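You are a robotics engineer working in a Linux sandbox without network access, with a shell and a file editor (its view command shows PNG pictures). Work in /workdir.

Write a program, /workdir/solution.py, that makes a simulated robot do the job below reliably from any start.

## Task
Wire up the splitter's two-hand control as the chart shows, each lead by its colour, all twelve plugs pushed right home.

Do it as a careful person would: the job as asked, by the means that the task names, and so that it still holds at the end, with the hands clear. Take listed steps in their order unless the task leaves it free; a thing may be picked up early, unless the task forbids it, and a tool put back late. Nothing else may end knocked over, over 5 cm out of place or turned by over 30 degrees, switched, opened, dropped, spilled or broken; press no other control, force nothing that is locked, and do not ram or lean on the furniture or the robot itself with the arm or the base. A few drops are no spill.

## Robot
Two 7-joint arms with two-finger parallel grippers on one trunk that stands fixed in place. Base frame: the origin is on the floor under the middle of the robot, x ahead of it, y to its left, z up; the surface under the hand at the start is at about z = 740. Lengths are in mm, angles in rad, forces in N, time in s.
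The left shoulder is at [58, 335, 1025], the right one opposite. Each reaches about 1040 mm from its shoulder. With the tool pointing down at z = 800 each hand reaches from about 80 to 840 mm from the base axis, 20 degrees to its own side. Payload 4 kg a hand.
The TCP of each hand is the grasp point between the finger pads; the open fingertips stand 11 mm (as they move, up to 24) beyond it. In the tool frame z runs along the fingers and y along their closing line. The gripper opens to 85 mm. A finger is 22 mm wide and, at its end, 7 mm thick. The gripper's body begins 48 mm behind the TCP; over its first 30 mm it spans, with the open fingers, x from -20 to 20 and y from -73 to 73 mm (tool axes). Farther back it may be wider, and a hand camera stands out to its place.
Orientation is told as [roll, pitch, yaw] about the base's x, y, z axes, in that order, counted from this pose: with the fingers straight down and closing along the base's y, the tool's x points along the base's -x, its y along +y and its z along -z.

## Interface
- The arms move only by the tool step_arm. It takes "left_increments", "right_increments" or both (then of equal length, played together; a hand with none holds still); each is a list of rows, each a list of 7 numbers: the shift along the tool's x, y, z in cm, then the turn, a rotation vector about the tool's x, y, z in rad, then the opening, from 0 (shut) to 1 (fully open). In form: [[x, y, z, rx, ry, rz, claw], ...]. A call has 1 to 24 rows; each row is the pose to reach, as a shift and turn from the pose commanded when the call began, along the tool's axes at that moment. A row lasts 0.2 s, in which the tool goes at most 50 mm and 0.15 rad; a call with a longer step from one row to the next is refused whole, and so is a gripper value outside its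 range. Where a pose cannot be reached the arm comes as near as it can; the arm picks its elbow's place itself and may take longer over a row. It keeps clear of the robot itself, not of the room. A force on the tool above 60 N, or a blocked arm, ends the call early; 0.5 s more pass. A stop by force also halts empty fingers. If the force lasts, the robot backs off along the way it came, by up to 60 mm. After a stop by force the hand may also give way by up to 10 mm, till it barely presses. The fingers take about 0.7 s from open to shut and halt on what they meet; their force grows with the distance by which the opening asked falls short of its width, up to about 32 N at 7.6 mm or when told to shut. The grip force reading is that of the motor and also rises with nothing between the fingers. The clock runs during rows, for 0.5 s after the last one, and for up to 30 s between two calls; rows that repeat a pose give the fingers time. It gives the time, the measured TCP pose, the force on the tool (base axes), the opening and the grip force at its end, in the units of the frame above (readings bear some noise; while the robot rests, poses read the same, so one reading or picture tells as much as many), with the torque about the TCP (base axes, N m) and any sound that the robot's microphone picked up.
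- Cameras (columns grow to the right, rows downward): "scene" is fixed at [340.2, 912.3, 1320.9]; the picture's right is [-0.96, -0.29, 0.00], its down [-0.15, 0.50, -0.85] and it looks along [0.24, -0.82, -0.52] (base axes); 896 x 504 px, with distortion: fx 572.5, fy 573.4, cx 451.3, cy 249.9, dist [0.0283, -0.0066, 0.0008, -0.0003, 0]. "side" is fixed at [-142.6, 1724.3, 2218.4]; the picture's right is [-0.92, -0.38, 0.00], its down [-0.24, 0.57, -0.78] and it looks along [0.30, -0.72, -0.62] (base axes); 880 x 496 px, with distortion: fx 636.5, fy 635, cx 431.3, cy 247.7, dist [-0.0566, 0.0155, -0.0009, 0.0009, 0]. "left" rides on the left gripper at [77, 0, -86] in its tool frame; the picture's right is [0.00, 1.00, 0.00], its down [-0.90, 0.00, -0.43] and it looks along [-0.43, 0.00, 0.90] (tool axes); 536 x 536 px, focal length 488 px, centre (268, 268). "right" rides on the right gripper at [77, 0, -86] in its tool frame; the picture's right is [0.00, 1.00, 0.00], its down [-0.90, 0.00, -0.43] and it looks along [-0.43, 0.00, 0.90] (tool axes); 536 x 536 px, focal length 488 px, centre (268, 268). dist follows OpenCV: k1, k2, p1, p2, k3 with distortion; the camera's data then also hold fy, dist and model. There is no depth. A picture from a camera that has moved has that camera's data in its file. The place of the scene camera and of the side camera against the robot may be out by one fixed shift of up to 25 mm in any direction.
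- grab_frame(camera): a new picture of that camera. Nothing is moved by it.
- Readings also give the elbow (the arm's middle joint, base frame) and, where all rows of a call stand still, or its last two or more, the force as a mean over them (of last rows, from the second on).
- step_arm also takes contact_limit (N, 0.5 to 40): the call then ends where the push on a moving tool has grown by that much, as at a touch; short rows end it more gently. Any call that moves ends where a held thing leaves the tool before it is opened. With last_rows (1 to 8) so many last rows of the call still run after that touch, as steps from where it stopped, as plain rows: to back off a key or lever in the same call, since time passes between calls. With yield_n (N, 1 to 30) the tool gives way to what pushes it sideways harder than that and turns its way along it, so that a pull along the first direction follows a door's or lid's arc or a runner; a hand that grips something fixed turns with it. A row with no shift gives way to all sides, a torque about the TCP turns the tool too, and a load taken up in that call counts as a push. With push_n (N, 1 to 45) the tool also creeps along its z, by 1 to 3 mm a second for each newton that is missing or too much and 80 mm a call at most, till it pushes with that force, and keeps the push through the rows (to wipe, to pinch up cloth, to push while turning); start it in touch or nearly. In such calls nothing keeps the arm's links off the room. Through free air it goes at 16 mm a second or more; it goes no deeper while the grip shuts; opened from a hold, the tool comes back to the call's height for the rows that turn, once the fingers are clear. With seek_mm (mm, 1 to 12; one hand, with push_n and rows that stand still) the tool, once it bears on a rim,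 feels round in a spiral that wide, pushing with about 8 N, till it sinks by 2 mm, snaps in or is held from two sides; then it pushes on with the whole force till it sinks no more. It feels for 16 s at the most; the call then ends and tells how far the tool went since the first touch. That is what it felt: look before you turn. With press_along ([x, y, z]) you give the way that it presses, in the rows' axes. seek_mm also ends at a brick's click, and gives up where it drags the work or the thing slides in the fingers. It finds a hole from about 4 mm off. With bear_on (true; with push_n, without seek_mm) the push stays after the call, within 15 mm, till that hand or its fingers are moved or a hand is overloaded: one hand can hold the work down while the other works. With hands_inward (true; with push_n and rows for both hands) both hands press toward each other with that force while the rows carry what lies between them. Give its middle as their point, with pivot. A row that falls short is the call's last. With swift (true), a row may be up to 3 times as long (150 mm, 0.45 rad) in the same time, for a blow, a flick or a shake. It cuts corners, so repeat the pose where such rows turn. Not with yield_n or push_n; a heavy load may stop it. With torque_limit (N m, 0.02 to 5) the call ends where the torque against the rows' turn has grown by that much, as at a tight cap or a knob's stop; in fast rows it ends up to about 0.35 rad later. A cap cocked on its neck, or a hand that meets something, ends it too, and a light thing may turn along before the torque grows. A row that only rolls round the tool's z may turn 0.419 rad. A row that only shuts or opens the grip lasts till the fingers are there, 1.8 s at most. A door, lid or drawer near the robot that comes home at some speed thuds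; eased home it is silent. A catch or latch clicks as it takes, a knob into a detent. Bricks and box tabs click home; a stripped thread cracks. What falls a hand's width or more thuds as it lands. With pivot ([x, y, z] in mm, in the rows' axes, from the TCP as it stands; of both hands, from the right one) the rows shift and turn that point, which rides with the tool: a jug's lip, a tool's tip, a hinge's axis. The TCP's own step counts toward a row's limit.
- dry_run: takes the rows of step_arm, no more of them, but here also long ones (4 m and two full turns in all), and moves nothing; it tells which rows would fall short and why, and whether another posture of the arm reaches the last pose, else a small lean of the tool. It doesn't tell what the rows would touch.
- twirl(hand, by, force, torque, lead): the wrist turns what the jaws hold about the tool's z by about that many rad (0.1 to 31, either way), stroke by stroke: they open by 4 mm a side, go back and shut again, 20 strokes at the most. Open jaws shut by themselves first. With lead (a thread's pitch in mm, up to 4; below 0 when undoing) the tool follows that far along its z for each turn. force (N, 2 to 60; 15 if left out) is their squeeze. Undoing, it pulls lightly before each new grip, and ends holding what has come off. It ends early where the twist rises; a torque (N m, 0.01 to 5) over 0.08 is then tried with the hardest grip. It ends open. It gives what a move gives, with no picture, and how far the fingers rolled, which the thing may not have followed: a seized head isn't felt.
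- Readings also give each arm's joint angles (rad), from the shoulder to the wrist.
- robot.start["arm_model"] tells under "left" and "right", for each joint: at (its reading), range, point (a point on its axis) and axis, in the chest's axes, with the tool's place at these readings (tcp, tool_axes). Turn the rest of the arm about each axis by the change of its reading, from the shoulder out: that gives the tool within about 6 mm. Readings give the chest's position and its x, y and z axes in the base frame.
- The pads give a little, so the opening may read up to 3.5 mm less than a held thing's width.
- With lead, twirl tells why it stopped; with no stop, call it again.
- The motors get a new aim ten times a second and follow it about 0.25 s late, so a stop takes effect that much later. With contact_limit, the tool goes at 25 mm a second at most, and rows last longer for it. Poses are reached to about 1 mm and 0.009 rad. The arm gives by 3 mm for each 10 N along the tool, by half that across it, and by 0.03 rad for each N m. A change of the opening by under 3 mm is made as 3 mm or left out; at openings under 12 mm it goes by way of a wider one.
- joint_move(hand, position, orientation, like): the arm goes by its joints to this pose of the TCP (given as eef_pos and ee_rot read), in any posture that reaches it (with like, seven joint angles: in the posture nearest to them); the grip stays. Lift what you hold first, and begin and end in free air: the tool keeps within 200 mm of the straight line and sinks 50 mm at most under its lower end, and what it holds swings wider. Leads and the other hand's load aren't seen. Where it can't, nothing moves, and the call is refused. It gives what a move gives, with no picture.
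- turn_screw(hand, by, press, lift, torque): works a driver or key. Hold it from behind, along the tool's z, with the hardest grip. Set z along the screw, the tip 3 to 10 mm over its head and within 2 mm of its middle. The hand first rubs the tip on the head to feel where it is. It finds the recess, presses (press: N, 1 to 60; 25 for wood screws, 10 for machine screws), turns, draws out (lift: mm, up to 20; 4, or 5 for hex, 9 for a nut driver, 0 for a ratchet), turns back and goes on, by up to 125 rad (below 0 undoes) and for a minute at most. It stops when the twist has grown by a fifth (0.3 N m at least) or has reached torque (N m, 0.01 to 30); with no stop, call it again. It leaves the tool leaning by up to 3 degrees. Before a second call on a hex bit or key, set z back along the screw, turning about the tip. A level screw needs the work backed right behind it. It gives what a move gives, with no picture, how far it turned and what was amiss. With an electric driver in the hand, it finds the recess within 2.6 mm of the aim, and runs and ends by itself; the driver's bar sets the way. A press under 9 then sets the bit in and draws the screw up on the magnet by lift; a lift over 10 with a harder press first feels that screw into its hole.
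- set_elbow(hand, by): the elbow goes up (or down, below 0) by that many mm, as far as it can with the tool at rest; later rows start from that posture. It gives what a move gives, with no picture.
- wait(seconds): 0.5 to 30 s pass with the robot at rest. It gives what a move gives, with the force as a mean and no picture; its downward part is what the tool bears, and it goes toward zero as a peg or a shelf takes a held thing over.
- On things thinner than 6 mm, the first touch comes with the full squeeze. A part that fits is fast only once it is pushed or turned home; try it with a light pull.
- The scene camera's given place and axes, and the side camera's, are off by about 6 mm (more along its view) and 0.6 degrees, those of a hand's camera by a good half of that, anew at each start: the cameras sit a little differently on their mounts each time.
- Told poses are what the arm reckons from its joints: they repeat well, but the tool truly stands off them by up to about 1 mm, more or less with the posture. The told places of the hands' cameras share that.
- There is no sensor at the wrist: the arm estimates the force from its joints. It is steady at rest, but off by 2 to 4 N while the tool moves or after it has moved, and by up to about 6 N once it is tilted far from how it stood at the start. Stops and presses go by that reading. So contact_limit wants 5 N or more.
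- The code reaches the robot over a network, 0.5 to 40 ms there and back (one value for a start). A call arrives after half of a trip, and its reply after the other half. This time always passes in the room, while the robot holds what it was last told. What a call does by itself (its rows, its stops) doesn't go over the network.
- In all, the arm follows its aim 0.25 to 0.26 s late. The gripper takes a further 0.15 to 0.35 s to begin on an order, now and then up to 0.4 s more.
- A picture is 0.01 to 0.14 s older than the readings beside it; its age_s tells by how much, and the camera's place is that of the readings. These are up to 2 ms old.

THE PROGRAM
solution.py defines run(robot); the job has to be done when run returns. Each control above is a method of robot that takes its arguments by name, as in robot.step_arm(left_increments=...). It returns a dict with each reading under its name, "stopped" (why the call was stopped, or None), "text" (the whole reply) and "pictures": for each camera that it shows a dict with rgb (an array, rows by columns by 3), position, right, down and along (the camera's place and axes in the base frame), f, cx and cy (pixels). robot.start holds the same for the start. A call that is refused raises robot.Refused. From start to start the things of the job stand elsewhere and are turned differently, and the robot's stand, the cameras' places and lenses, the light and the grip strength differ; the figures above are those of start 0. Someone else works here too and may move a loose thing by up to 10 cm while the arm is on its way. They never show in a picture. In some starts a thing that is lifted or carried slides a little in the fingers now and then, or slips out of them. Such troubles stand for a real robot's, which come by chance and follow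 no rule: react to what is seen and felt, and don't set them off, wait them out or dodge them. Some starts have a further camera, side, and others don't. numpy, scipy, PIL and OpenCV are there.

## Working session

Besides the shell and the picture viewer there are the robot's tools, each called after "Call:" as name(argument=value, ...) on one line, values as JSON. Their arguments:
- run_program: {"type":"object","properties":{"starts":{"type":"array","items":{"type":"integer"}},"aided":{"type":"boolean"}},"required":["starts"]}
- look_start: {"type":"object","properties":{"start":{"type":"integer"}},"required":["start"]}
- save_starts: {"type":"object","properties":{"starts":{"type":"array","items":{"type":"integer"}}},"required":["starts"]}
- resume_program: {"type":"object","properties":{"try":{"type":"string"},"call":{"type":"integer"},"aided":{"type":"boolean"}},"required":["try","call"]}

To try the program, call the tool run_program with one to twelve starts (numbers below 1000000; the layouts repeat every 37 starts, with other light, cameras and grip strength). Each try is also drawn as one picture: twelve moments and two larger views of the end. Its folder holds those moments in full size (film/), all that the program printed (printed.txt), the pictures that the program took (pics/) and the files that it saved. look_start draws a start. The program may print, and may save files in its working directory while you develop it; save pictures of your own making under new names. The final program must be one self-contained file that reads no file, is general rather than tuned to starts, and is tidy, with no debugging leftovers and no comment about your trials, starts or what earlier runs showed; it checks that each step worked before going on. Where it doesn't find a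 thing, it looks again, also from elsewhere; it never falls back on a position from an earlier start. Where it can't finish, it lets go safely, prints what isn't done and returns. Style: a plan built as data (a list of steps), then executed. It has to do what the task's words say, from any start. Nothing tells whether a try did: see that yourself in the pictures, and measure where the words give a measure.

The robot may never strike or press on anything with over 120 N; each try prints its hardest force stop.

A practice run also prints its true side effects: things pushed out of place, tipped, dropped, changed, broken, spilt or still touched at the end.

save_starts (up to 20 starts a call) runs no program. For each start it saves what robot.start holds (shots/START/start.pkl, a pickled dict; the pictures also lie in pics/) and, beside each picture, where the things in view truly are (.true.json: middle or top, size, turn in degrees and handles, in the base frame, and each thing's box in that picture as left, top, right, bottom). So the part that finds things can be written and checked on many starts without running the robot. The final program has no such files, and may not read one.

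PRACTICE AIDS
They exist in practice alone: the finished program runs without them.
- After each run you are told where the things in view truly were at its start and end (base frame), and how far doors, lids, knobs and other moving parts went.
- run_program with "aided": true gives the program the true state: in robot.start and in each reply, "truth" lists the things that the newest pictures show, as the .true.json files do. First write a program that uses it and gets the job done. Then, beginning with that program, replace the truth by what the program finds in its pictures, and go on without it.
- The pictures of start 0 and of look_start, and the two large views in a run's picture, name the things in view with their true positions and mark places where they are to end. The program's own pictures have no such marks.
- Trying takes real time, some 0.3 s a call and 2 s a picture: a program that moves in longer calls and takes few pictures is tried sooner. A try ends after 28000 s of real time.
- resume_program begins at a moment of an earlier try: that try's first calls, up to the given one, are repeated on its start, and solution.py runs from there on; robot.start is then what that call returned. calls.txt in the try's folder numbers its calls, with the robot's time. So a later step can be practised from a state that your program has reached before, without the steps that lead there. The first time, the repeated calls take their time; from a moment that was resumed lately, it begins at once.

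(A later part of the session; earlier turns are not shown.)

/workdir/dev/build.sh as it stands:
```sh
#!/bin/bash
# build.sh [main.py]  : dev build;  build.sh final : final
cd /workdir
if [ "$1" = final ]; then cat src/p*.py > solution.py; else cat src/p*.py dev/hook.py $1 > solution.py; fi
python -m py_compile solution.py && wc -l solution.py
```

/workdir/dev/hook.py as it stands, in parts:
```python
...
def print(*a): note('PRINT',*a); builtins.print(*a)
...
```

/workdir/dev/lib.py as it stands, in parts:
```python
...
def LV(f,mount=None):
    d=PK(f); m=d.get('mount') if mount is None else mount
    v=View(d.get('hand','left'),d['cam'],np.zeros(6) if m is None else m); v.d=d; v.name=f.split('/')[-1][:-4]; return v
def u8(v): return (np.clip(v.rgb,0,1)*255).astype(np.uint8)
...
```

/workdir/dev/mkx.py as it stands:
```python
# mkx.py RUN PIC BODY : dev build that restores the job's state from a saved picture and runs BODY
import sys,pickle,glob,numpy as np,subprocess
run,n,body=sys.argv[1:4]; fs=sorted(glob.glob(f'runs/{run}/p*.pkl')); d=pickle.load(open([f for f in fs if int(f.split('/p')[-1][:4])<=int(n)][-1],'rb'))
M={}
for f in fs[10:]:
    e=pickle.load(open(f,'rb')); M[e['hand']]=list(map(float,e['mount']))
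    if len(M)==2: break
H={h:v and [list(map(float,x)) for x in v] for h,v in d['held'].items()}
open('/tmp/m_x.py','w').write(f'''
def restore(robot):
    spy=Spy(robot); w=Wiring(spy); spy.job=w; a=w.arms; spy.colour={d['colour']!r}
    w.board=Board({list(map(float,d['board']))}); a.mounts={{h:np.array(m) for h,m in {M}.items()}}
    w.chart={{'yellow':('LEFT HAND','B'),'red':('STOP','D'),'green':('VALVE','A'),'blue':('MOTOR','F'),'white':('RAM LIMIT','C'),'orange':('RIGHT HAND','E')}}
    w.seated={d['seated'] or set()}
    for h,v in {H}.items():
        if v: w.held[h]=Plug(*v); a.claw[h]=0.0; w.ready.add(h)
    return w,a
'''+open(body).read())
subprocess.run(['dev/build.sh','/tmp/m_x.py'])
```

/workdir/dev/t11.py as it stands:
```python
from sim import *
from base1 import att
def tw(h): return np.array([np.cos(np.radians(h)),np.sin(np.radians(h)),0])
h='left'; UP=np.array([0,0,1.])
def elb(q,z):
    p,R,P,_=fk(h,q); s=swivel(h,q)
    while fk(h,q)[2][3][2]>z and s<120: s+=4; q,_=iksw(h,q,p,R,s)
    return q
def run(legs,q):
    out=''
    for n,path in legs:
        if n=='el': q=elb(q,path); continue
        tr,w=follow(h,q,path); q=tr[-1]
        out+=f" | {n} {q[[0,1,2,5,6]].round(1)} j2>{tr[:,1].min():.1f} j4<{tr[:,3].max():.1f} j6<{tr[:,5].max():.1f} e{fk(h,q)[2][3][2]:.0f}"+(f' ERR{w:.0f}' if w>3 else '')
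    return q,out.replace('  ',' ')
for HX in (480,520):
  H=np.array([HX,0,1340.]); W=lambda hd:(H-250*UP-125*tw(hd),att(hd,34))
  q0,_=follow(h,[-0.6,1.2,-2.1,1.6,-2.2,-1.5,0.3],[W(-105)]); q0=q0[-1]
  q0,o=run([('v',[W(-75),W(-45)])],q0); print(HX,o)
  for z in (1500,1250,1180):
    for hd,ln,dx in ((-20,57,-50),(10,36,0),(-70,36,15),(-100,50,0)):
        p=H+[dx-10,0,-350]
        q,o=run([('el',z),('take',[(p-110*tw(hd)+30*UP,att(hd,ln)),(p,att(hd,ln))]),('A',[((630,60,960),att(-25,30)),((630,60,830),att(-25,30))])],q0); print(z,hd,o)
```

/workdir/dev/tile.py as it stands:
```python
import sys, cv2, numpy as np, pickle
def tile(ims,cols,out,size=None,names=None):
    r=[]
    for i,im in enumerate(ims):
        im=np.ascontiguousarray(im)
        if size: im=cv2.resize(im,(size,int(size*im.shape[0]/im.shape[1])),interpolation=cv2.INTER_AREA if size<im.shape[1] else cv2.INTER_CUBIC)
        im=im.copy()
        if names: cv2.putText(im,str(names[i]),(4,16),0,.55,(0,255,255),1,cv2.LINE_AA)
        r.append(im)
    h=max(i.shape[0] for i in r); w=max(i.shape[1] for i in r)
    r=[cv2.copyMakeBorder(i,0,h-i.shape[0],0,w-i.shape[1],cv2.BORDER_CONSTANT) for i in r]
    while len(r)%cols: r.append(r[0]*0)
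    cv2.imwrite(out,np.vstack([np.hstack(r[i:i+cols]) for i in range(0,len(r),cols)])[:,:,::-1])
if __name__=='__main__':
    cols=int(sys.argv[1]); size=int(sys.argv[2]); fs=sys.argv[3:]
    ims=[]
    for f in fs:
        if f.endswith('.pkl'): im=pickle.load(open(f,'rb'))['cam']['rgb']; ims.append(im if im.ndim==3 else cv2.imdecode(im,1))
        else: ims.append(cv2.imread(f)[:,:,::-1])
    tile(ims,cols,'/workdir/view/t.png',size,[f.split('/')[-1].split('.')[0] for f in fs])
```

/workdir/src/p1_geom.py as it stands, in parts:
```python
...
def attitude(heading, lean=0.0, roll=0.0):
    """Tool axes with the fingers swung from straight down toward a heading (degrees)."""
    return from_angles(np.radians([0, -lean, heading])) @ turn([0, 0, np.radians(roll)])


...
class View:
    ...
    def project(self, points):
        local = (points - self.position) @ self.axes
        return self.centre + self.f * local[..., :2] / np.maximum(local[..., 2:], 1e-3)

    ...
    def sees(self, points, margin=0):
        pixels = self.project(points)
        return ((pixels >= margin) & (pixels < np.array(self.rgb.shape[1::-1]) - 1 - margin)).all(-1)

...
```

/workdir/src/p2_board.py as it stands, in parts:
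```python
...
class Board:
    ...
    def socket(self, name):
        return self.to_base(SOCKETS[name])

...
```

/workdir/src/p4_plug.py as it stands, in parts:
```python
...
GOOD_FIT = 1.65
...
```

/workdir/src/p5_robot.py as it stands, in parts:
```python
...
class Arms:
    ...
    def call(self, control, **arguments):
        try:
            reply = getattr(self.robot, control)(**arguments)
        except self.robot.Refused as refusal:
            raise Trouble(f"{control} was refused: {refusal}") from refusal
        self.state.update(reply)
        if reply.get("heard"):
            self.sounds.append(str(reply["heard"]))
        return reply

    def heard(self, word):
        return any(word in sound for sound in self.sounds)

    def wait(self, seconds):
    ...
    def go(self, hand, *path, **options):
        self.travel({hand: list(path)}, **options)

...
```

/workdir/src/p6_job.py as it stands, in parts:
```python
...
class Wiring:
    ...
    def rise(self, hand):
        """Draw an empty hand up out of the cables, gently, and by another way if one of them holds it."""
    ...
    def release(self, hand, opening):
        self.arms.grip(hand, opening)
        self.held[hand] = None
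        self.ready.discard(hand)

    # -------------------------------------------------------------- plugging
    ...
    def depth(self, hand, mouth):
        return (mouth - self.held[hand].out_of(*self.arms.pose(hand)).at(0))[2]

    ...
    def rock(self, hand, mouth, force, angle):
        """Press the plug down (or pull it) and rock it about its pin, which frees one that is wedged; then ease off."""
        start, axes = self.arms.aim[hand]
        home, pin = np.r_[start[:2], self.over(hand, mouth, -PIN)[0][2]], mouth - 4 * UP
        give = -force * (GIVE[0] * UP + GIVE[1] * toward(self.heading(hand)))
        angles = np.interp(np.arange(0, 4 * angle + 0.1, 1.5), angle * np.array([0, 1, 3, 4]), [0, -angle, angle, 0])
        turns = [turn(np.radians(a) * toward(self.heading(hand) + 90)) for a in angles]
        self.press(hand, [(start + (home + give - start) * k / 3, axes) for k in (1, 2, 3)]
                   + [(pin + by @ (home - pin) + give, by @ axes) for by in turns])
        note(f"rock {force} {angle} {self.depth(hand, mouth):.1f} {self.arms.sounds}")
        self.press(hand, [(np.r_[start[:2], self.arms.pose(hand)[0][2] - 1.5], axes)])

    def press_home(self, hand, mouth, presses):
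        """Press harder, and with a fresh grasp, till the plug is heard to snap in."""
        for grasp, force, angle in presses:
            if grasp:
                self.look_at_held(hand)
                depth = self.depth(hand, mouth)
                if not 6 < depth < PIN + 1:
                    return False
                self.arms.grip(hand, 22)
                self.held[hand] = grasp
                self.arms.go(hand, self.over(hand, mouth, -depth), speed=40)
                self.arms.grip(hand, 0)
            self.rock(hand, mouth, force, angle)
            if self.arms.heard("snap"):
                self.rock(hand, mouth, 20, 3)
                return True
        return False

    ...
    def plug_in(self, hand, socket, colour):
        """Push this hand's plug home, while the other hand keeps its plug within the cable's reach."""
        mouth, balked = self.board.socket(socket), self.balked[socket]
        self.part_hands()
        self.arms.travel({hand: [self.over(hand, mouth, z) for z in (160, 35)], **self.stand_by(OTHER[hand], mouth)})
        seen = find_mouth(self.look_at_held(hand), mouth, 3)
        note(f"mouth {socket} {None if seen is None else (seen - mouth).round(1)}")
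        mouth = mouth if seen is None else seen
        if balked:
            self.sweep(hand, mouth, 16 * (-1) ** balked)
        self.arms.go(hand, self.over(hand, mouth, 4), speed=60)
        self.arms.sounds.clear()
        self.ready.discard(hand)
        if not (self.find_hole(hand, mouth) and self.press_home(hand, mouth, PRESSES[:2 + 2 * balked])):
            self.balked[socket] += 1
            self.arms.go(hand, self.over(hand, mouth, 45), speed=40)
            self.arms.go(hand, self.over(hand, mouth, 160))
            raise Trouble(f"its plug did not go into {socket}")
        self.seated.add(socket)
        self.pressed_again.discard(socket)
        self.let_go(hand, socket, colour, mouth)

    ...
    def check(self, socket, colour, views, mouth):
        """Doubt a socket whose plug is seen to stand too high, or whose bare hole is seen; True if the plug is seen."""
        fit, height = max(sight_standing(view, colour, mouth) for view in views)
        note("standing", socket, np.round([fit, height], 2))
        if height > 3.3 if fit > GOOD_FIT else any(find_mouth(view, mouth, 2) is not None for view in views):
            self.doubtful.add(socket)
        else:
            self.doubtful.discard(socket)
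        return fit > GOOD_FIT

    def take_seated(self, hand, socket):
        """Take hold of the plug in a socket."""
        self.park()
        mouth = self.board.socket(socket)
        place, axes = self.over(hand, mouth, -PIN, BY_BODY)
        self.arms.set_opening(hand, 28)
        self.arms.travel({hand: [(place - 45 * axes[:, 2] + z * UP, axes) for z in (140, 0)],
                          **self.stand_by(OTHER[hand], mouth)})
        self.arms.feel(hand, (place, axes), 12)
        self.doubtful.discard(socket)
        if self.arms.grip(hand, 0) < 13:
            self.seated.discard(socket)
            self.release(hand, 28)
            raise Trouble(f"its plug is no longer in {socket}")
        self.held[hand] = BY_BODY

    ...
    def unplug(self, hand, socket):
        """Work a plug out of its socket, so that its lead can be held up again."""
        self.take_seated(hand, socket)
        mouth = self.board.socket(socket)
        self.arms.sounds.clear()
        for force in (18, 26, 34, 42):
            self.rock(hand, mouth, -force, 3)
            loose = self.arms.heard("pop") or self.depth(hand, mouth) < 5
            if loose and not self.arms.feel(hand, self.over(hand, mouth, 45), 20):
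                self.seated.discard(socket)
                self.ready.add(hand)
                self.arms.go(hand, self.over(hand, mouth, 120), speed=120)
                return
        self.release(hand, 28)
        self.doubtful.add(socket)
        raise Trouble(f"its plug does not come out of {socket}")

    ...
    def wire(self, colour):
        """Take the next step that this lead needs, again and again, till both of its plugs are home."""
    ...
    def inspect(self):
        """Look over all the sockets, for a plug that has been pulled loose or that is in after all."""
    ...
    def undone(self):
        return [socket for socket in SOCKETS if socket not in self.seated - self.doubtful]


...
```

View /workdir/view/t.png

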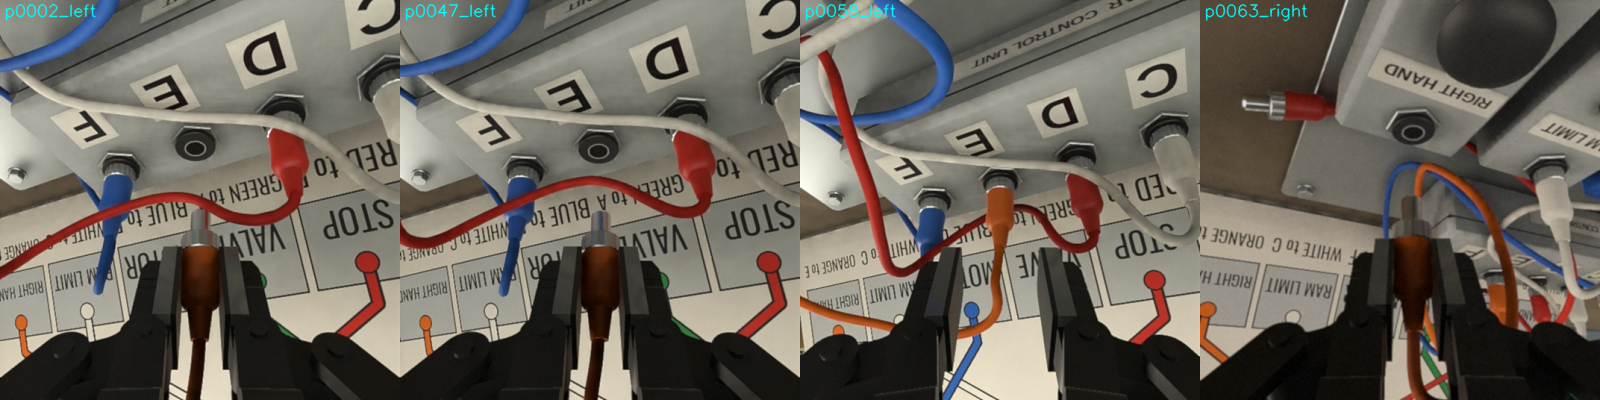

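```bash
cd /workdir; python - <<'E'
p='src/p6_job.py'; s=open(p).read()
def rep(a,b,n=1):
    global s
    assert s.count(a)==n,(a,s.count(a)); s=s.replace(a,b)
rep('''        if height > 3.3 if fit > GOOD_FIT else''','''        too_high = 2.2 if self.arms.heard("pop") and socket not in self.pressed_again else 3.3
        if height > too_high if fit > GOOD_FIT else''')
rep('''        for grasp, force, angle in presses:
''','''        snaps = self.arms.heard("snap")
        for grasp, force, angle in presses:
''')
rep('''            if self.arms.heard("snap"):
''','''            if self.arms.heard("snap") > snaps:
''')
rep('''        self.arms.sounds.clear()
        self.ready.discard(hand)
''','''        self.ready.discard(hand)
''')
rep('''        mouth = self.board.socket(socket)
        self.arms.sounds.clear()
''','''        mouth, pops = self.board.socket(socket), self.arms.heard("pop")
''')
rep('''loose = self.arms.heard("pop") or''','''loose = self.arms.heard("pop") > pops or''')
rep('''{self.depth(hand, mouth):.1f} {self.arms.sounds}")''','''{self.depth(hand, mouth):.1f} {self.arms.state.get('heard')}")''')
open(p,'w').write(s)
p='src/p5_robot.py'; s=open(p).read()
rep('''        return any(word in sound for sound in self.sounds)
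''','''        """How often that sound has been heard."""
        return sum(word in sound for sound in self.sounds)
''')
rep('''        self.state.update(reply)
''','''        self.state.update({"heard": None}, **reply)  # dev
        self.state.update(reply)
''')
open(p,'w').write(s)
E
grep -h 'tap/press.*snap' runs/02*/log.txt | wc -l; cat dev/m_drop.py; cat > /tmp/b1.py <<'E'
def run(robot):
    w,a=restore(robot); w.rise('right'); a.go('right',(np.array([490,-190,1020.]),attitude(25,20))); w.wire('yellow'); w.inspect(); print(w.undone())
E
python dev/mkx.py 024_start20 448 /tmp/b1.py
```

```text
0

_run=run; _W=Wiring
DROPS={('white','hold_up',1),('red','look_at_held',1),('green','hold_up',2),('blue','look_at_held',2),('orange','hold_up',1)}
class Wiring(_W):
    count={}
    def due(s,what):
        k=(s.arms.robot.colour,what); s.count[k]=s.count.get(k,0)+1; return (*k,s.count[k]) in DROPS
    def drop(s,hand):
        note('BAD injected drop',hand); s.arms.grip(hand,30); s.arms.wait(1); s.arms.grip(hand,0); raise Trouble('dropped')
    def hold_up(s,holder):
        _W.hold_up(s,holder)
        if s.due('hold_up'): s.drop(holder)
    def look_at_held(s,hand):
        v=_W.look_at_held(s,hand)
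        if s.due('look_at_held'):
            if s.held[OTHER[hand]]:
                o=OTHER[hand]; note('BAD injected drop',o); s.arms.grip(o,30); s.arms.wait(1); s.arms.grip(o,0)
            else: s.drop(hand)
        return v
def run(robot):
    _run(Spy(robot))
1310 solution.py
```

Call:
resume_program(try="024_start20", call=448, aided=true)

```text
start 20: the program ran to its end; ended at 851 s after 33 calls; force stops 0; side effects: none; picture: runs/031_start20/film.png
truly, at the start (base frame, mm): green lead middle [719.0, 301.0, 744.0]; green plug middle [593.0, 318.0, 747.0], turned -94.0 degrees; green plug middle [592.0, 286.0, 747.0], turned -88.0 degrees; yellow lead middle [712.0, -440.0, 743.0]; yellow plug middle [598.0, -496.0, 747.0], turned -56.0 degrees; yellow plug middle [617.0, -524.0, 747.0], turned -56.0 degrees; white lead middle [583.0, 259.0, 743.0]; white plug middle [457.0, 237.0, 747.0], turned -52.0 degrees; white plug middle [478.0, 211.0, 747.0], turned -52.0 degrees; red lead middle [678.0, -343.0, 743.0]; red plug middle [575.0, -296.0, 747.0], turned -74.0 degrees; red plug middle [584.0, -329.0, 747.0], turned -74.0 degrees; orange lead middle [680.0, 361.0, 746.0]; orange plug middle [568.0, 421.0, 747.0], turned -114.0 degrees; orange plug middle [557.0, 392.0, 747.0], turned -111.0 degrees; blue lead middle [591.0, -313.0, 746.0]
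truly, at the end (base frame, mm): green lead middle [604.0, 39.0, 811.0]; green plug middle [699.0, 55.0, 812.0], turned 0.0 degrees; green plug middle [582.0, -11.0, 796.0], turned -91.0 degrees; yellow lead middle [687.0, 112.0, 805.0]; yellow plug middle [582.0, 145.0, 796.0], turned -156.0 degrees; yellow plug middle [699.0, 13.0, 812.0], turned -13.0 degrees; white lead middle [632.0, -111.0, 812.0]; white plug middle [582.0, -167.0, 796.0], turned -36.0 degrees; white plug middle [699.0, -29.0, 812.0], turned -95.0 degrees; red lead middle [647.0, -28.0, 893.0]; red plug middle [582.0, 66.0, 796.0], turned 58.0 degrees; red plug middle [698.0, -71.0, 812.0], turned -92.0 degrees; orange lead middle [609.0, 276.0, 745.0]; orange plug middle [561.0, 393.0, 747.0], turned 18.0 degrees; orange plug middle [541.0, 378.0, 749.0], turned 40.0 degrees; blue lead middle [659.0, -161.0, 803.0]
['RIGHT HAND', 'E']
```

```bash
cd /workdir; dev/build.sh dev/m_drop.py
```

```text
1320 solution.py
```

Call:
run_program(starts=[13,14,17,31,35,36], aided=true)

```text
start 13: the program ran to its end; ended at 2357 s after 1501 calls; force stops 0; side effects: none; picture: runs/032_start13/film.png
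truly, at the start (base frame, mm): green lead middle [630.0, 335.0, 744.0]; green plug middle [499.0, 346.0, 748.0], turned -88.0 degrees; green plug middle [510.0, 299.0, 747.0], turned -82.0 degrees; yellow lead middle [648.0, -456.0, 743.0]; yellow plug middle [523.0, -456.0, 747.0], turned -82.0 degrees; yellow plug middle [525.0, -499.0, 747.0], turned -78.0 degrees; white lead middle [697.0, 253.0, 743.0]; white plug middle [573.0, 250.0, 747.0], turned -81.0 degrees; white plug middle [572.0, 214.0, 747.0], turned -76.0 degrees; red lead middle [514.0, -351.0, 743.0]; red plug middle [396.0, -302.0, 747.0], turned -105.0 degrees; red plug middle [388.0, -335.0, 747.0], turned -105.0 degrees; orange lead middle [530.0, 354.0, 743.0]; orange plug middle [406.0, 324.0, 747.0], turned -71.0 degrees; orange plug middle [419.0, 292.0, 747.0], turned -74.0 degrees; blue lead middle [534.0, -504.0, 743.0]
truly, at the end (base frame, mm): green lead middle [583.0, 35.0, 814.0]; green plug middle [649.0, 55.0, 812.0], turned -54.0 degrees; green plug middle [532.0, -12.0, 796.0], turned -88.0 degrees; yellow lead middle [604.0, 87.0, 819.0]; yellow plug middle [649.0, 13.0, 812.0], turned -95.0 degrees; yellow plug middle [532.0, 145.0, 796.0], turned -136.0 degrees; white lead middle [515.0, -42.0, 787.0]; white plug middle [427.0, 60.0, 759.0], turned -122.0 degrees; white plug middle [387.0, -123.0, 754.0], turned -87.0 degrees; red lead middle [641.0, 40.0, 807.0]; red plug middle [532.0, 67.0, 796.0], turned -159.0 degrees; red plug middle [649.0, -71.0, 812.0], turned -21.0 degrees; orange lead middle [569.0, -181.0, 829.0]; orange plug middle [532.0, -245.0, 796.0], turned -29.0 degrees; orange plug middle [649.0, -114.0, 812.0], turned -127.0 degrees; blue lead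 middle [607.0, -152.0, 806.0]
take_hanging: dropped.
pick_up: it is no longer there.
pick_up: it is no longer there.
pick_up: it is no longer there.
pick_up: it is no longer there.
pick_up: it is no longer there.
pick_up: it is no longer there.
pick_up: something is in the way of the fingers.
pick_up: it is no longer there.
pick_up: it is no longer there.
pick_up: it is no longer there.
pick_up: it is no longer there.
plug_in: the left hand fell short of its aim.
plug_in: the left hand fell short of its aim.
plug_in: the left hand fell short of its aim.
put_down: the left hand fell short of its aim.
plug_in: the left hand fell short of its aim.
plug_in: the left hand fell short of its aim.
put_down: the left hand fell short of its aim.
plug_in: the right hand fell short of its aim.
plug_in: the right hand fell short of its aim.
put_down: the left hand fell short of its aim.
take_hanging: dropped.
plug_in: its plug did not go into A.
plug_in: dropped.
take_hanging: dropped.
pick_up: it is no longer there.
pick_up: it is no longer there.
pick_up: it is no longer there.
pick_up: it is no longer there.
pick_up: it is no longer there.
pick_up: it is no longer there.
pick_up: it is no longer there.
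pick_up: it is no longer there.
pick_up: it is no longer there.
pick_up: it is no longer there.
pick_up: it is no longer there.
pick_up: it is no longer there.
pick_up: it is no longer there.
pick_up: it is no longer there.
pick_up: it is no longer there.
pick_up: it is no longer there.
pick_up: it is no longer there.
pick_up: it is no longer there.
pick_up: it is no longer there.
pick_up: it is no longer there.
pick_up: it is no longer there.
pick_up: it is no longer there.
pick_up: it is no longer there.
pick_up: it is no longer there.
Not done: no plug is known to be home in LEFT HAND, RAM LIMIT, C

start 14: the program ran to its end; ended at 1735 s after 1019 calls; force stops 0; side effects: none; picture: runs/032_start14/film.png
truly, at the start (base frame, mm): green lead middle [659.0, 377.0, 743.0]; green plug middle [533.0, 356.0, 747.0], turned -73.0 degrees; green plug middle [543.0, 324.0, 747.0], turned -73.0 degrees; yellow lead middle [663.0, -500.0, 743.0]; yellow plug middle [547.0, -445.0, 747.0], turned -108.0 degrees; yellow plug middle [537.0, -478.0, 747.0], turned -108.0 degrees; white lead middle [533.0, 261.0, 744.0]; white plug middle [407.0, 261.0, 747.0], turned -87.0 degrees; white plug middle [409.0, 227.0, 747.0], turned -87.0 degrees; red lead middle [659.0, -326.0, 743.0]; red plug middle [555.0, -253.0, 747.0], turned -117.0 degrees; red plug middle [539.0, -283.0, 747.0], turned -117.0 degrees; orange lead middle [624.0, 455.0, 743.0]; orange plug middle [497.0, 453.0, 747.0], turned -81.0 degrees; orange plug middle [502.0, 419.0, 747.0], turned -81.0 degrees; blue lead middle [499.0, -384.0, 743.0]
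truly, at the end (base frame, mm): green lead middle [555.0, 107.0, 811.0]; green plug middle [649.0, 105.0, 812.0], turned 23.0 degrees; green plug middle [532.0, 39.0, 796.0], turned -74.0 degrees; yellow lead middle [636.0, 163.0, 805.0]; yellow plug middle [532.0, 195.0, 796.0], turned -158.0 degrees; yellow plug middle [649.0, 63.0, 812.0], turned -12.0 degrees; white lead middle [650.0, -78.0, 814.0]; white plug middle [649.0, 21.0, 812.0], turned -159.0 degrees; white plug middle [533.0, -117.0, 797.0], turned -45.0 degrees; red lead middle [630.0, 95.0, 804.0]; red plug middle [532.0, 117.0, 796.0], turned -69.0 degrees; red plug middle [649.0, -21.0, 812.0], turned -13.0 degrees; orange lead middle [641.0, -155.0, 804.0]; orange plug middle [649.0, -63.0, 812.0], turned 176.0 degrees; orange plug middle [532.0, -195.0, 796.0], turned -70.0 degrees; blue lead middle [605.0, -122.0, 823.0]
take_hanging: dropped.
pick_up: something is in the way of the fingers.
pick_up: something is in the way of the fingers.
take_hanging: stopped in row 10 (right hand): the held thing left the tool; the commanded pose is now the measured one.
take_hanging: dropped.
plug_in: dropped.
unplug: the left hand fell short of its aim.
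take_hanging: stopped in row 8 (left hand): the arm was blocked; the commanded pose is now the measured one.
take_hanging: dropped.

start 17: the program ran to its end; ended at 1704 s after 964 calls; force stops 0; side effects: none; picture: runs/032_start17/film.png
truly, at the start (base frame, mm): green lead middle [659.0, 388.0, 743.0]; green plug middle [532.0, 374.0, 747.0], turned -76.0 degrees; green plug middle [540.0, 341.0, 747.0], turned -76.0 degrees; yellow lead middle [650.0, -405.0, 743.0]; yellow plug middle [532.0, -454.0, 747.0], turned -60.0 degrees; yellow plug middle [549.0, -483.0, 747.0], turned -60.0 degrees; white lead middle [638.0, 270.0, 743.0]; white plug middle [514.0, 297.0, 747.0], turned -95.0 degrees; white plug middle [511.0, 263.0, 747.0], turned -95.0 degrees; red lead middle [439.0, -249.0, 747.0]; red plug middle [404.0, -162.0, 747.0], turned -57.0 degrees; red plug middle [422.0, -190.0, 747.0], turned -58.0 degrees; orange lead middle [537.0, 318.0, 746.0]; orange plug middle [413.0, 332.0, 747.0], turned -92.0 degrees; orange plug middle [412.0, 298.0, 747.0], turned -92.0 degrees; blue lead middle [520.0, -278.0, 743.0]
truly, at the end (base frame, mm): green lead middle [565.0, 122.0, 816.0]; green plug middle [649.0, 105.0, 812.0], turned -64.0 degrees; green plug middle [532.0, 39.0, 796.0], turned -72.0 degrees; yellow lead middle [564.0, 129.0, 830.0]; yellow plug middle [649.0, 63.0, 812.0], turned -91.0 degrees; yellow plug middle [532.0, 195.0, 796.0], turned -177.0 degrees; white lead middle [640.0, -91.0, 810.0]; white plug middle [649.0, 20.0, 812.0], turned -97.0 degrees; white plug middle [532.0, -117.0, 796.0], turned -39.0 degrees; red lead middle [653.0, 88.0, 796.0]; red plug middle [649.0, -21.0,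 812.0], turned -18.0 degrees; red plug middle [532.0, 117.0, 796.0], turned 6.0 degrees; orange lead middle [572.0, -136.0, 822.0]; orange plug middle [532.0, -195.0, 796.0], turned -46.0 degrees; orange plug middle [649.0, -63.0, 812.0], turned -139.0 degrees; blue lead middle [611.0, -115.0, 811.0]
take_hanging: dropped.
take_hanging: the fingers missed its hanging plug.
plug_in: its plug did not go into STOP.
take_hanging: dropped.
plug_in: its plug did not go into A.
plug_in: dropped.
take_hanging: dropped.

start 31: the program ran to its end; ended at 2521 s after 1747 calls; force stops 0; side effects: none; picture: runs/032_start31/film.png
truly, at the start (base frame, mm): green lead middle [546.0, 350.0, 743.0]; green plug middle [420.0, 370.0, 747.0], turned -91.0 degrees; green plug middle [420.0, 336.0, 747.0], turned -91.0 degrees; yellow lead middle [641.0, -455.0, 743.0]; yellow plug middle [514.0, -469.0, 747.0], turned -76.0 degrees; yellow plug middle [522.0, -502.0, 747.0], turned -76.0 degrees; white lead middle [497.0, 257.0, 743.0]; white plug middle [381.0, 249.0, 747.0], turned -98.0 degrees; white plug middle [377.0, 215.0, 747.0], turned -98.0 degrees; red lead middle [559.0, -255.0, 744.0]; red plug middle [431.0, -240.0, 747.0], turned -81.0 degrees; red plug middle [436.0, -273.0, 747.0], turned -81.0 degrees; orange lead middle [616.0, 400.0, 743.0]; orange plug middle [508.0, 468.0, 747.0], turned -115.0 degrees; orange plug middle [494.0, 437.0, 747.0], turned -115.0 degrees; blue lead middle [579.0, -382.0, 743.0]
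truly, at the end (base frame, mm): green lead middle [614.0, 114.0, 827.0]; green plug middle [649.0, 105.0, 812.0], turned -65.0 degrees; green plug middle [532.0, 39.0, 796.0], turned -122.0 degrees; yellow lead middle [572.0, 130.0, 824.0]; yellow plug middle [649.0, 63.0, 812.0], turned -102.0 degrees; yellow plug middle [532.0, 195.0, 796.0], turned -177.0 degrees; white lead middle [591.0, -157.0, 755.0]; white plug middle [589.0, -40.0, 751.0], turned 10.0 degrees; white plug middle [569.0, -40.0, 754.0], turned 61.0 degrees; red lead middle [646.0, 75.0, 812.0]; red plug middle [532.0, 117.0, 796.0], turned -134.0 degrees; red plug middle [649.0, -21.0, 812.0], turned -44.0 degrees; orange lead middle [641.0, -153.0, 804.0]; orange plug middle [649.0, -63.0, 812.0], turned -171.0 degrees; orange plug middle [532.0, -195.0, 796.0], turned -52.0 degrees; blue lead middle [580.0, -45.0, 803.0]
take_hanging: dropped.
pick_up: it was not found.
pick_up: it was not found.
pick_up: it was not found.
pick_up: it was not found.
pick_up: it was not found.
pick_up: it was not found.
pick_up: it was not found.
pick_up: it was not found.
pick_up: it was not found.
pick_up: it was not found.
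pick_up: it was not found.
take_hanging: dropped.
pick_up: the left hand fell short of its aim.
pick_up: it is no longer there.
pick_up: it is no longer there.
pick_up: it is no longer there.
plug_in: the left hand fell short of its aim.
plug_in: the left hand fell short of its aim.
put_down: stopped in row 1 (left hand): the arm was blocked (arm near the other arm); the commanded pose is now the measured one.
plug_in: dropped.
take_hanging: dropped.
pick_up: it was not found.
pick_up: it was not found.
pick_up: it was not found.
pick_up: it was not found.
pick_up: it is no longer there.
pick_up: it was not found.
pick_up: it was not found.
pick_up: it was not found.
pick_up: it was not found.
pick_up: it was not found.
pick_up: it was not found.
pick_up: it was not found.
pick_up: it was not found.
pick_up: it was not found.
pick_up: it was not found.
pick_up: it was not found.
pick_up: it was not found.
pick_up: it was not found.
pick_up: it was not found.
pick_up: it is no longer there.
pick_up: it was not found.
pick_up: it was not found.
pick_up: it was not found.
pick_up: it was not found.
Not done: no plug is known to be home in RAM LIMIT, C

start 35: the program ran to its end; ended at 2432 s after 1407 calls; force stops 0; side effects: none; picture: runs/032_start35/film.png
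truly, at the start (base frame, mm): green lead middle [655.0, 435.0, 745.0]; green plug middle [528.0, 443.0, 747.0], turned 84.0 degrees; green plug middle [533.0, 412.0, 748.0], turned 105.0 degrees; yellow lead middle [738.0, -295.0, 744.0]; yellow plug middle [613.0, -304.0, 747.0], turned -78.0 degrees; yellow plug middle [615.0, -336.0, 747.0], turned -79.0 degrees; white lead middle [547.0, 359.0, 744.0]; white plug middle [435.0, 326.0, 747.0], turned -84.0 degrees; white plug middle [439.0, 292.0, 747.0], turned -84.0 degrees; red lead middle [713.0, -235.0, 744.0]; red plug middle [606.0, -156.0, 747.0], turned -116.0 degrees; red plug middle [600.0, -193.0, 747.0], turned -125.0 degrees; orange lead middle [683.0, 503.0, 743.0]; orange plug middle [573.0, 567.0, 747.0], turned -112.0 degrees; orange plug middle [559.0, 535.0, 747.0], turned -112.0 degrees; blue lead middle [564.0, -179.0, 743.0]
truly, at the end (base frame, mm): green lead middle [631.0, 207.0, 817.0]; green plug middle [699.0, 205.0, 812.0], turned -134.0 degrees; green plug middle [582.0, 139.0, 796.0], turned 12.0 degrees; yellow lead middle [623.0, 238.0, 811.0]; yellow plug middle [582.0, 295.0, 796.0], turned -2.0 degrees; yellow plug middle [699.0, 163.0, 812.0], turned 78.0 degrees; white lead middle [696.0, 24.0, 813.0]; white plug middle [699.0, 121.0, 812.0], turned -148.0 degrees; white plug middle [582.0, -17.0, 796.0], turned -24.0 degrees; red lead middle [683.0, 196.0, 810.0]; red plug middle [582.0, 217.0, 796.0], turned -97.0 degrees; red plug middle [699.0, 79.0, 812.0], turned -51.0 degrees; orange lead middle [692.0, -57.0, 802.0]; orange plug middle [699.0, 36.0, 812.0], turned -135.0 degrees; orange plug middle [582.0, -95.0, 796.0], turned -38.0 degrees; blue lead middle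 [658.0, -17.0, 818.0]
eft hand fell short of its aim.
plug_in: the left hand fell short of its aim.
put_down: the left hand fell short of its aim.
plug_in: the left hand fell short of its aim.
plug_in: the left hand fell short of its aim.
put_down: the left hand fell short of its aim.
take_hanging: dropped.
plug_in: dropped.
unplug: stopped in row 6 (left hand): the held thing left the tool; the commanded pose is now the measured one.
take_hanging: dropped.
take_hanging: the fingers missed its hanging plug.
take_hanging: the right hand fell short of its aim.
let_hang: the left hand fell short of its aim.
let_hang: stopped in row 1 (left hand): the arm was blocked (arm near the other arm); the commanded pose is now the measured one.
let_hang: stopped in row 1 (left hand): the arm was blocked (arm near the other arm); the commanded pose is now the measured one.
put_down: stopped in row 1 (left hand): the arm was blocked (arm near the other arm); the commanded pose is now the measured one.
let_hang: stopped in row 1 (left hand): the arm was blocked (arm near the other arm); the commanded pose is now the measured one.
let_hang: stopped in row 1 (left hand): the arm was blocked (arm near the other arm); the commanded pose is now the measured one.
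put_down: stopped in row 1 (left hand): the arm was blocked (arm near the other arm); the commanded pose is now the measured one.
let_hang: stopped in row 1 (left hand): the arm was blocked (arm near the other arm); the commanded pose is now the measured one.
let_hang: stopped in row 1 (left hand): the arm was blocked (arm near the other arm); the commanded pose is now the measured one.
put_down: stopped in row 1 (left hand): the arm was blocked (arm near the other arm); the commanded pose is now the measured one.
let_hang: stopped in row 1 (left hand): the arm was blocked (arm near the other arm); the commanded pose is now the measured one.
let_hang: stopped in row 1 (left hand): the arm was blocked (arm near the other arm); the commanded pose is now the measured one.
put_down: stopped in row 1 (left hand): the arm was blocked (arm near the other arm); the commanded pose is now the measured one.
let_hang: stopped in row 7 (left hand): the held thing left the tool; the commanded pose is now the measured one.
take_hanging: no plug is seen hanging from it.
recover: joint_move was refused: it found no way there; nothing moved.
take_hanging: no plug is seen hanging from it.
recover: joint_move was refused: it found no way there; nothing moved.

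start 36: the program ran to its end; ended at 2234 s after 1285 calls; force stops 0; side effects: none; picture: runs/032_start36/film.png
truly, at the start (base frame, mm): green lead middle [656.0, 335.0, 743.0]; green plug middle [537.0, 371.0, 747.0], turned -107.0 degrees; green plug middle [527.0, 338.0, 747.0], turned -107.0 degrees; yellow lead middle [620.0, -450.0, 743.0]; yellow plug middle [499.0, -410.0, 747.0], turned -100.0 degrees; yellow plug middle [492.0, -444.0, 747.0], turned -100.0 degrees; white lead middle [663.0, 271.0, 768.0]; white plug middle [564.0, 285.0, 747.0], turned -109.0 degrees; white plug middle [553.0, 253.0, 747.0], turned -109.0 degrees; red lead middle [662.0, -284.0, 743.0]; red plug middle [536.0, -268.0, 747.0], turned -89.0 degrees; red plug middle [536.0, -302.0, 747.0], turned -89.0 degrees; orange lead middle [570.0, 518.0, 743.0]; orange plug middle [448.0, 481.0, 747.0], turned -66.0 degrees; orange plug middle [462.0, 450.0, 747.0], turned -66.0 degrees; blue lead middle [501.0, -318.0, 743.0]
truly, at the end (base frame, mm): green lead middle [570.0, 119.0, 828.0]; green plug middle [649.0, 105.0, 812.0], turned -74.0 degrees; green plug middle [532.0, 39.0, 796.0], turned -127.0 degrees; yellow lead middle [639.0, 164.0, 802.0]; yellow plug middle [532.0, 195.0, 796.0], turned -157.0 degrees; yellow plug middle [649.0, 63.0, 812.0], turned 0.0 degrees; white lead middle [594.0, -91.0, 857.0]; white plug middle [532.0, -117.0, 796.0], turned 161.0 degrees; white plug middle [649.0, 21.0, 812.0], turned -120.0 degrees; red lead middle [633.0, 95.0, 803.0]; red plug middle [532.0, 117.0, 796.0], turned -70.0 degrees; red plug middle [649.0, -21.0, 812.0], turned -17.0 degrees; orange lead middle [652.0, -150.0,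 832.0]; orange plug middle [532.0, -195.0, 796.0], turned -156.0 degrees; orange plug middle [649.0, -63.0, 812.0], turned 142.0 degrees; blue lead middle [582.0, -58.0, 825.0]
take_hanging: dropped.
pick_up: its plug has moved.
plug_in: the left hand fell short of its aim.
plug_in: the right hand fell short of its aim.
plug_in: the left hand fell short of its aim.
put_down: stopped in row 5 (left hand): the held thing left the tool; the commanded pose is now the measured one.
take_hanging: no plug is seen hanging from it.
take_hanging: no plug is seen hanging from it.
take_hanging: dropped.
pick_up: something is in the way of the fingers.
pick_up: something is in the way of the fingers.
pick_up: its plug has moved.
pick_up: something is in the way of the fingers.
pick_up: something is in the way of the fingers.
plug_in: the left hand fell short of its aim.
plug_in: dropped.
take_hanging: dropped.
```

```bash
cd /workdir; cat > dev/ctx.sh <<'E'
#!/bin/bash
# ctx.sh RUN PATTERN NTH BEFORE AFTER
n=$(grep -n "$2" runs/$1/log.txt | sed -n ${3}p | cut -d: -f1); sed -n "$((n>$4?n-$4:1)),$((n+$5))p" runs/$1/log.txt | grep -v 'still_view\|^>> tap\|^>> held\|^>> mouth' | sed 's/ F\[[^]]*\]//g; s/ t=[0-9/]*//; s/; the commanded.*//' | cut -c1-${6:-210}
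E
chmod +x dev/ctx.sh; dev/ctx.sh 032_start13 'PRINT plug_in: the left' 1 14 16; echo; dev/ctx.sh 032_start36 'PRINT plug_in: the left' 1 6 12
```

```text
#341 take_hanging/watch_hanging l [447,121,1089] op60.5 j[-0.7,1.0,-2.1,1.8,-2.2,-1.3,0.0] e1242  
#342 pic left take_hanging/watch_hanging [448,13,997]t53 [473,-12,1327]t17 rerr[1.1,-0.4,1.0]t-2
#343 take_hanging/watch_hanging l [392,88,1089] op60.5 j[-0.8,0.6,-2.1,2.0,-2.2,-1.0,-0.7] e1364  
#344 pic left take_hanging/watch_hanging [448,13,997]t53 [473,-12,1327]t17 rerr[1.0,-0.4,1.0]t-2
>> hanging [449.2  12.2 997.8] [ 0.8  -0.11 -0.59] 1.41
#345 take_hanging/elbow_to l [392,88,1090] op60.5 j[-0.4,1.0,-2.3,2.0,-1.9,-1.6,-1.1] e1243  
#348 take_hanging l [380,23,1001] op60.5 j[1.1,0.8,-0.6,2.5,-1.4,-1.8,-3.0] e1326  
#349 pic left take_hanging [448,13,997]t53 [473,-12,1327]t17 rerr[1.1,-0.4,1.1]t-2
>> hanging [449.2  12.6 997.9] [ 0.8  -0.11 -0.59] 1.40 h-10 s28
#350 take_hanging l [430,15,1000] op60.5 j[0.9,0.8,-0.6,2.4,-1.2,-1.8,-2.9] e1332  
#351 take_hanging/grip l [430,15,1000] op14.4 j[0.9,0.8,-0.6,2.4,-1.2,-1.8,-2.9] e1332  
#352 plug_in/part_hands l [430,59,1001] op14.4 j[0.7,0.9,-0.9,2.5,-1.2,-2.1,-2.9] e1290 | r [464,-93,1220] op14.8 j[-0.8,1.0,-2.3,1.8,-2.1,-1.1,-0.3] e1265  
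>> PRINT plug_in: the left hand fell short of its aim.
#353 recover/wait   
#354 plug_in/part_hands l [430,60,1001] op14.4 j[0.7,0.9,-0.9,2.5,-1.2,-2.1,-2.9] e1290 | r [464,-103,1216] op14.8 j[-0.8,1.0,-2.3,1.8,-2.1,-1.1,-0.3] e1258  
>> PRINT plug_in: the left hand fell short of its aim.
#355 recover/wait   
#356 plug_in/part_hands l [431,61,1001] op14.4 j[0.7,0.9,-0.9,2.5,-1.2,-2.1,-2.9] e1290 | r [464,-114,1212] op14.8 j[-0.9,1.0,-2.3,1.8,-2.1,-1.1,-0.3] e1252  
>> PRINT plug_in: the left hand fell short of its aim.
#357 recover/wait   
#358 put_down/let_hang l [431,61,1002] op14.4 j[0.7,0.9,-0.9,2.5,-1.2,-2.0,-2.9] e1292 | r [464,-114,1210] op14.8 j[-0.9,1.0,-2.3,1.8,-2.1,-1.1,-0.3] e1253  
>> PRINT put_down: the left hand fell short of its aim.
#359 recover/wait   
#360 plug_in/part_hands l [432,62,1002] op14.4 j[0.7,0.9,-0.9,2.5,-1.2,-2.0,-2.9] e1294 | r [464,-129,1205] op14.8 j[-0.9,1.0,-2.3,1.8,-2.1,-1.1,-0.3] e1242  
>> PRINT plug_in: the left hand fell short of its aim.
#361 recover/wait   
#362 plug_in/part_hands l [433,64,1002] op14.4 j[0.7,0.9,-0.9,2.5,-1.2,-2.1,-2.9] e1292 | r [465,-144,1201] op14.8 j[-0.9,1.1,-2.3,1.8,-2.1,-1.1,-0.2] e1232  
>> PRINT plug_in: the left hand fell short of its aim.
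#363 recover/wait   

#126 take_hanging r [447,10,995] op60.4 j[0.7,0.8,-0.9,1.4,-2.0,-1.8,-1.6] e1318  
#127 pic right take_hanging [506,-7,981]t32 [474,12,1328]t27 lerr[1.3,0.6,-0.5]t-0
>> hanging [506.4  -7.2 980.3] [-0.13 -0.51 -0.85] 1.09 h-10 s37
#128 take_hanging r [496,2,994] op60.4 j[0.7,0.9,-0.8,1.2,-1.9,-1.8,-1.5] e1298  
#129 take_hanging/grip r [496,2,994] op14.4 j[0.7,0.9,-0.8,1.2,-1.9,-1.8,-1.5] e1298  
#130 plug_in/part_hands l [465,95,1218] op14.8 j[-0.7,1.1,-2.4,1.8,-1.9,-1.3,-0.5] e1215 | r [496,-81,995] op14.4 j[0.5,0.7,-0.8,1.5,-2.0,-1.7,-1.5] e1337  
>> PRINT plug_in: the left hand fell short of its aim.
#131 recover/wait   
#132 plug_in/part_hands l [464,179,1178] op14.8 j[-0.8,1.3,-2.5,1.9,-1.9,-1.4,-0.3] e1151 | r [495,-165,997] op14.4 j[0.3,0.6,-0.9,1.8,-2.0,-1.6,-1.5] e1367  
>> PRINT plug_in: the right hand fell short of its aim.
#133 recover/wait   
#134 plug_in l [624,1,895] op14.8 j[-0.1,1.3,-1.6,1.6,-1.4,-1.3,-1.0] e1151 | r [520,-191,938] op14.4 j[-0.8,0.8,-1.4,2.0,-2.0,-0.6,-0.5] e1327  
>> PRINT plug_in: the left hand fell short of its aim.
#135 recover/wait   
#136 put_down/let_hang l [478,136,1153] op14.4 j[-0.6,1.5,-2.4,1.6,-2.2,-1.4,0.3] e1073 | r [470,-135,1146] op14.4 j[-0.9,0.8,-2.0,1.8,-2.4,-1.0,-0.1] e1335  
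#137 let_hang/elbow_to l [478,135,1153] op14.4 j[-0.9,1.2,-2.0,1.6,-2.7,-1.1,0.7] e1188  
#138 put_down/let_hang l [479,43,1029] op0.0 j[-0.5,1.0,-1.6,1.6,-2.5,-1.0,0.5] e1268 | r [469,-66,1293] op14.4 j[-0.8,0.7,-2.1,1.5,-2.4,-1.1,-0.1] e1351 stopped in row 5 (left hand): the held thing left the to
>> PRINT put_down: stopped in row 5 (left hand): the held thing left the tool
#139 recover/wait   
```

```bash
cd /workdir; cat > dev/t31.py <<'E'
import re,glob,sys,numpy as np
R=[]
for d in sorted(sum((glob.glob('runs/'+p) for p in sys.argv[1:]),[])):
    L=open(d+'/log.txt').read().split('\n')
    for i,l in enumerate(L):
        m=re.match(r'>> hanging \[(.*?)\] \[(.*?)\] \S+ h(\S+) s(\d+)',l)
        if m and 'take_hanging' in L[i+1]:
            k=L[i+1].split(); hand=k[3]; sd=1 if hand=='l' else -1
            j=np.array(eval(re.search(r'j(\[.*?\])',L[i+1]).group(1))); p=np.array(m.group(1).split(),float); ax=np.array(m.group(2).split(),float)
            nxt=' '.join(L[i+2:i+7]); R.append((float(m.group(3))*sd,hand,p,ax,j,'short' in nxt or 'blocked' in nxt,'missed' in nxt,d[5:],k[0]))
for h in range(-110,11,10):
    S=[r for r in R if r[0]==h]
    if S: J=np.array([r[4] for r in S]); print(h,len(S),'j1',J[:,0].min(),np.median(J[:,0]),J[:,0].max(),'j2',J[:,1].min(),'j7',J[:,6].min(),J[:,6].max(),'short',sum(r[5] for r in S),'miss',sum(r[6] for r in S))
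for r in R:
    if r[5] or r[6]: print(r[0],r[1],r[2],r[3],r[4],'short' if r[5] else 'miss',r[7],r[8])
t=np.array([np.degrees(np.arccos(-r[3][2])) for r in R]); print(np.percentile(t,[50,75,90,97,100]).round())
E
python dev/t31.py '022*' '024*'; python dev/t31.py '023*' '032*' | grep -v ' j1 '; cat dev/t17.py | head -50
```

```text
-110 14 j1 -0.3 -0.2 0.0 j2 1.3 j7 0.6 0.8 short 0 miss 0
-100 42 j1 -0.4 -0.3 -0.2 j2 1.4 j7 -0.0 0.5 short 1 miss 0
-90 7 j1 -0.5 -0.5 -0.3 j2 1.3 j7 0.3 0.3 short 0 miss 0
-80 16 j1 -0.6 -0.4 -0.4 j2 1.3 j7 -0.1 0.2 short 0 miss 1
-70 73 j1 -0.7 -0.5 -0.5 j2 1.2 j7 -0.5 -0.2 short 0 miss 0
-60 6 j1 -0.6 -0.5 -0.2 j2 0.9 j7 -1.3 -0.5 short 0 miss 0
-50 6 j1 -0.3 -0.3 0.0 j2 1.0 j7 -1.0 -0.9 short 0 miss 0
-40 3 j1 -0.3 0.0 0.2 j2 0.7 j7 -1.8 -1.1 short 0 miss 0
-30 15 j1 0.1 0.3 0.3 j2 0.6 j7 -2.0 -1.2 short 0 miss 0
-20 18 j1 0.0 0.45 0.5 j2 0.7 j7 -2.1 -1.4 short 0 miss 0
-10 5 j1 -0.1 0.5 0.8 j2 0.8 j7 -2.5 -1.4 short 0 miss 0
0 4 j1 0.2 0.5 0.6 j2 0.8 j7 -2.0 -1.5 short 0 miss 0
10 11 j1 0.3 0.6 0.9 j2 0.8 j7 -2.2 -1.4 short 1 miss 0
-80.0 l [522.9  24.5 921.4] [-0.05 -0.51 -0.86] [-0.6  1.6 -1.8  1.8 -1.9 -0.9  0.2] miss 022_start6 #72
-100.0 l [ 452.5   12.7 1000.1] [ 0.84 -0.16 -0.52] [-0.3  1.5 -2.1  2.5 -0.9 -1.6 -0. ] short 024_start23 #249
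10.0 l [489.3  12.2 987.1] [-0.19  0.42 -0.89] [ 0.6  0.8 -0.9  1.3 -2.  -1.8 -1.5] short 024_start25 #72
[26. 28. 31. 36. 59.]
-20.0 r [435.    5.6 982.4] [ 0.73  0.04 -0.68] [ 0.8  0.7 -0.8  2.4 -1.2 -1.7 -2.6] short 023_start14 #532
-10.0 l [449.2  12.6 997.9] [ 0.8  -0.11 -0.59] [ 0.9  0.8 -0.6  2.4 -1.2 -1.8 -2.9] short 032_start13 #350
-70.0 l [507.  -15.4 991.8] [ 0.49 -0.78 -0.39] [-0.7  2.  -1.6  2.3 -0.1 -0.5 -0.9] miss 032_start17 #160
10.0 l [499.4 -25.4 987.5] [-0.27  0.66 -0.7 ] [ 0.9  1.  -0.4  0.8 -2.1 -1.9 -1. ] short 032_start31 #671
-10.0 l [447.4  11.6 997.7] [ 0.8  -0.11 -0.59] [ 0.9  0.7 -0.6  2.4 -1.2 -1.7 -2.9] short 032_start35 #345
-60.0 r [509.6  21.  986.5] [-0.51 -0.61 -0.6 ] [ 0.5  1.1 -0.7  0.4 -2.6 -2.1  0.2] miss 032_start35 #1053
-0.0 r [509.2  20.8 985.8] [-0.52 -0.63 -0.58] [ 1.   1.1  0.6  0.4 -3.1 -2.1 -0.4] short 032_start35 #1105
10.0 r [506.4  -7.2 980.3] [-0.13 -0.51 -0.85] [ 0.7  0.9 -0.8  1.2 -1.9 -1.8 -1.5] short 032_start36 #128
-10.0 r [433.8   3.8 982.6] [ 0.57  0.26 -0.78] [ 0.5  0.7 -1.1  2.4 -1.2 -1.5 -2.7] short 032_start36 #690
[28. 36. 54. 70. 95.]
exec(open('t11.py').read().split('for HX')[0])
H=np.array([480,0,1340.])
for up,lean,hs in ((115,34,(-105,-75,-45)),(80,45,(-108,-80,-52))):
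  W=lambda hd:(H-(365-up)*UP-125*tw(hd),att(hd,lean))
  q0,_=follow(h,[-0.6,1.2,-2.1,1.6,-2.2,-1.5,0.3],[W(hs[0])]); print(q0[-1].round(1)); q0=q0[-1]
  q0,o=run([('v',[W(hs[1]),W(hs[2])])],q0); print(o)
  for hd,ln,dx in ((-20,57,-50),(10,36,0),(-70,36,15),(-100,50,0)):
    p=H+[dx-10,0,-350]; z=1240 if hd>-55 else 1500
    F=np.array([699-14,-205+6,801+30])
    q,o=run([('el',z),('take',[(p-110*tw(hd)+30*UP,att(hd,ln)),(p,att(hd,ln))]),('F',[(F+120*UP,att(-25,32)),(F,att(-25,32))])],q0); print(hd,o)
```

```bash
cd /workdir; dev/ctx.sh 032_start13 'PRINT pick_up: it is no' 1 7 0 150;  dev/ctx.sh 032_start31 'PRINT pick_up: it was not' 1 3 0 150; python - <<'E'
exec(open('/workdir/dev/lib.py').read())
ims=[];nm=[]
for run,k in(('032_start13',6),('032_start31',6)):
    fs=[f for f in sorted(glob.glob(f'runs/{run}/p*.pkl')) if int(f.split('/p')[-1][:4])>28]; n=0
    for f in fs:
        v=LV(f); T=[t for t in v.d['truth'] if t['name']=='white plug']; c=np.mean([t['centre'] for t in T],0)
        if not any(v.sees(np.array(t['centre'],float),10) for t in T) : continue
        im=u8(v)
        for t in T: cv2.circle(im,tuple(map(int,v.project(np.array(t['centre'],float)))),30,(255,0,255),1)
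        ims.append(im); nm.append(run[-2:]+v.name); n+=1
        if n==3: break
tile(ims,3,'view/t.png',None,nm)
E
```

```text
#41 pic left spot_lead/look_from [428,56,759]t47 [411,-71,756]t57
#42 pic right spot_lead/look_from [428,56,759]t47 [411,-71,756]t57
#43 spot_lead/look_from l [401,129,1100] op85.2 j[-0.3,0.5,-1.5,1.4,-2.6,-1.6,-1.1] e1389 | r [399,-130,1101] op85.2 j[-0.3,0.5,-1.5,1.4,-2.6,-1.6,-1.
#44 pic left spot_lead/look_from [428,56,759]t47 [411,-71,756]t57
#45 pic right spot_lead/look_from [428,56,759]t47 [411,-71,756]t57
#46 pick_up l [442,107,899] op85.2 j[-0.2,0.8,-1.3,1.7,-2.3,-1.2,-1.1] e1308  
#47 pic left pick_up [428,56,759]t47 [411,-71,756]t57
>> PRINT pick_up: it is no longer there.
#49 spot_lead/look_from l [380,330,1100] op85.0 j[-1.1,0.5,-1.8,1.6,-2.6,-1.6,-0.7] e1388 | r [380,-330,1099] op85.0 j[-1.1,0.5,-1.8,1.6,-2.6,-1.6,-0.
#50 pic left spot_lead/look_from [589,-40,751]t90 [569,-42,756]t68
#51 pic right spot_lead/look_from [589,-40,751]t90 [569,-42,756]t68
>> PRINT pick_up: it was not found.
```

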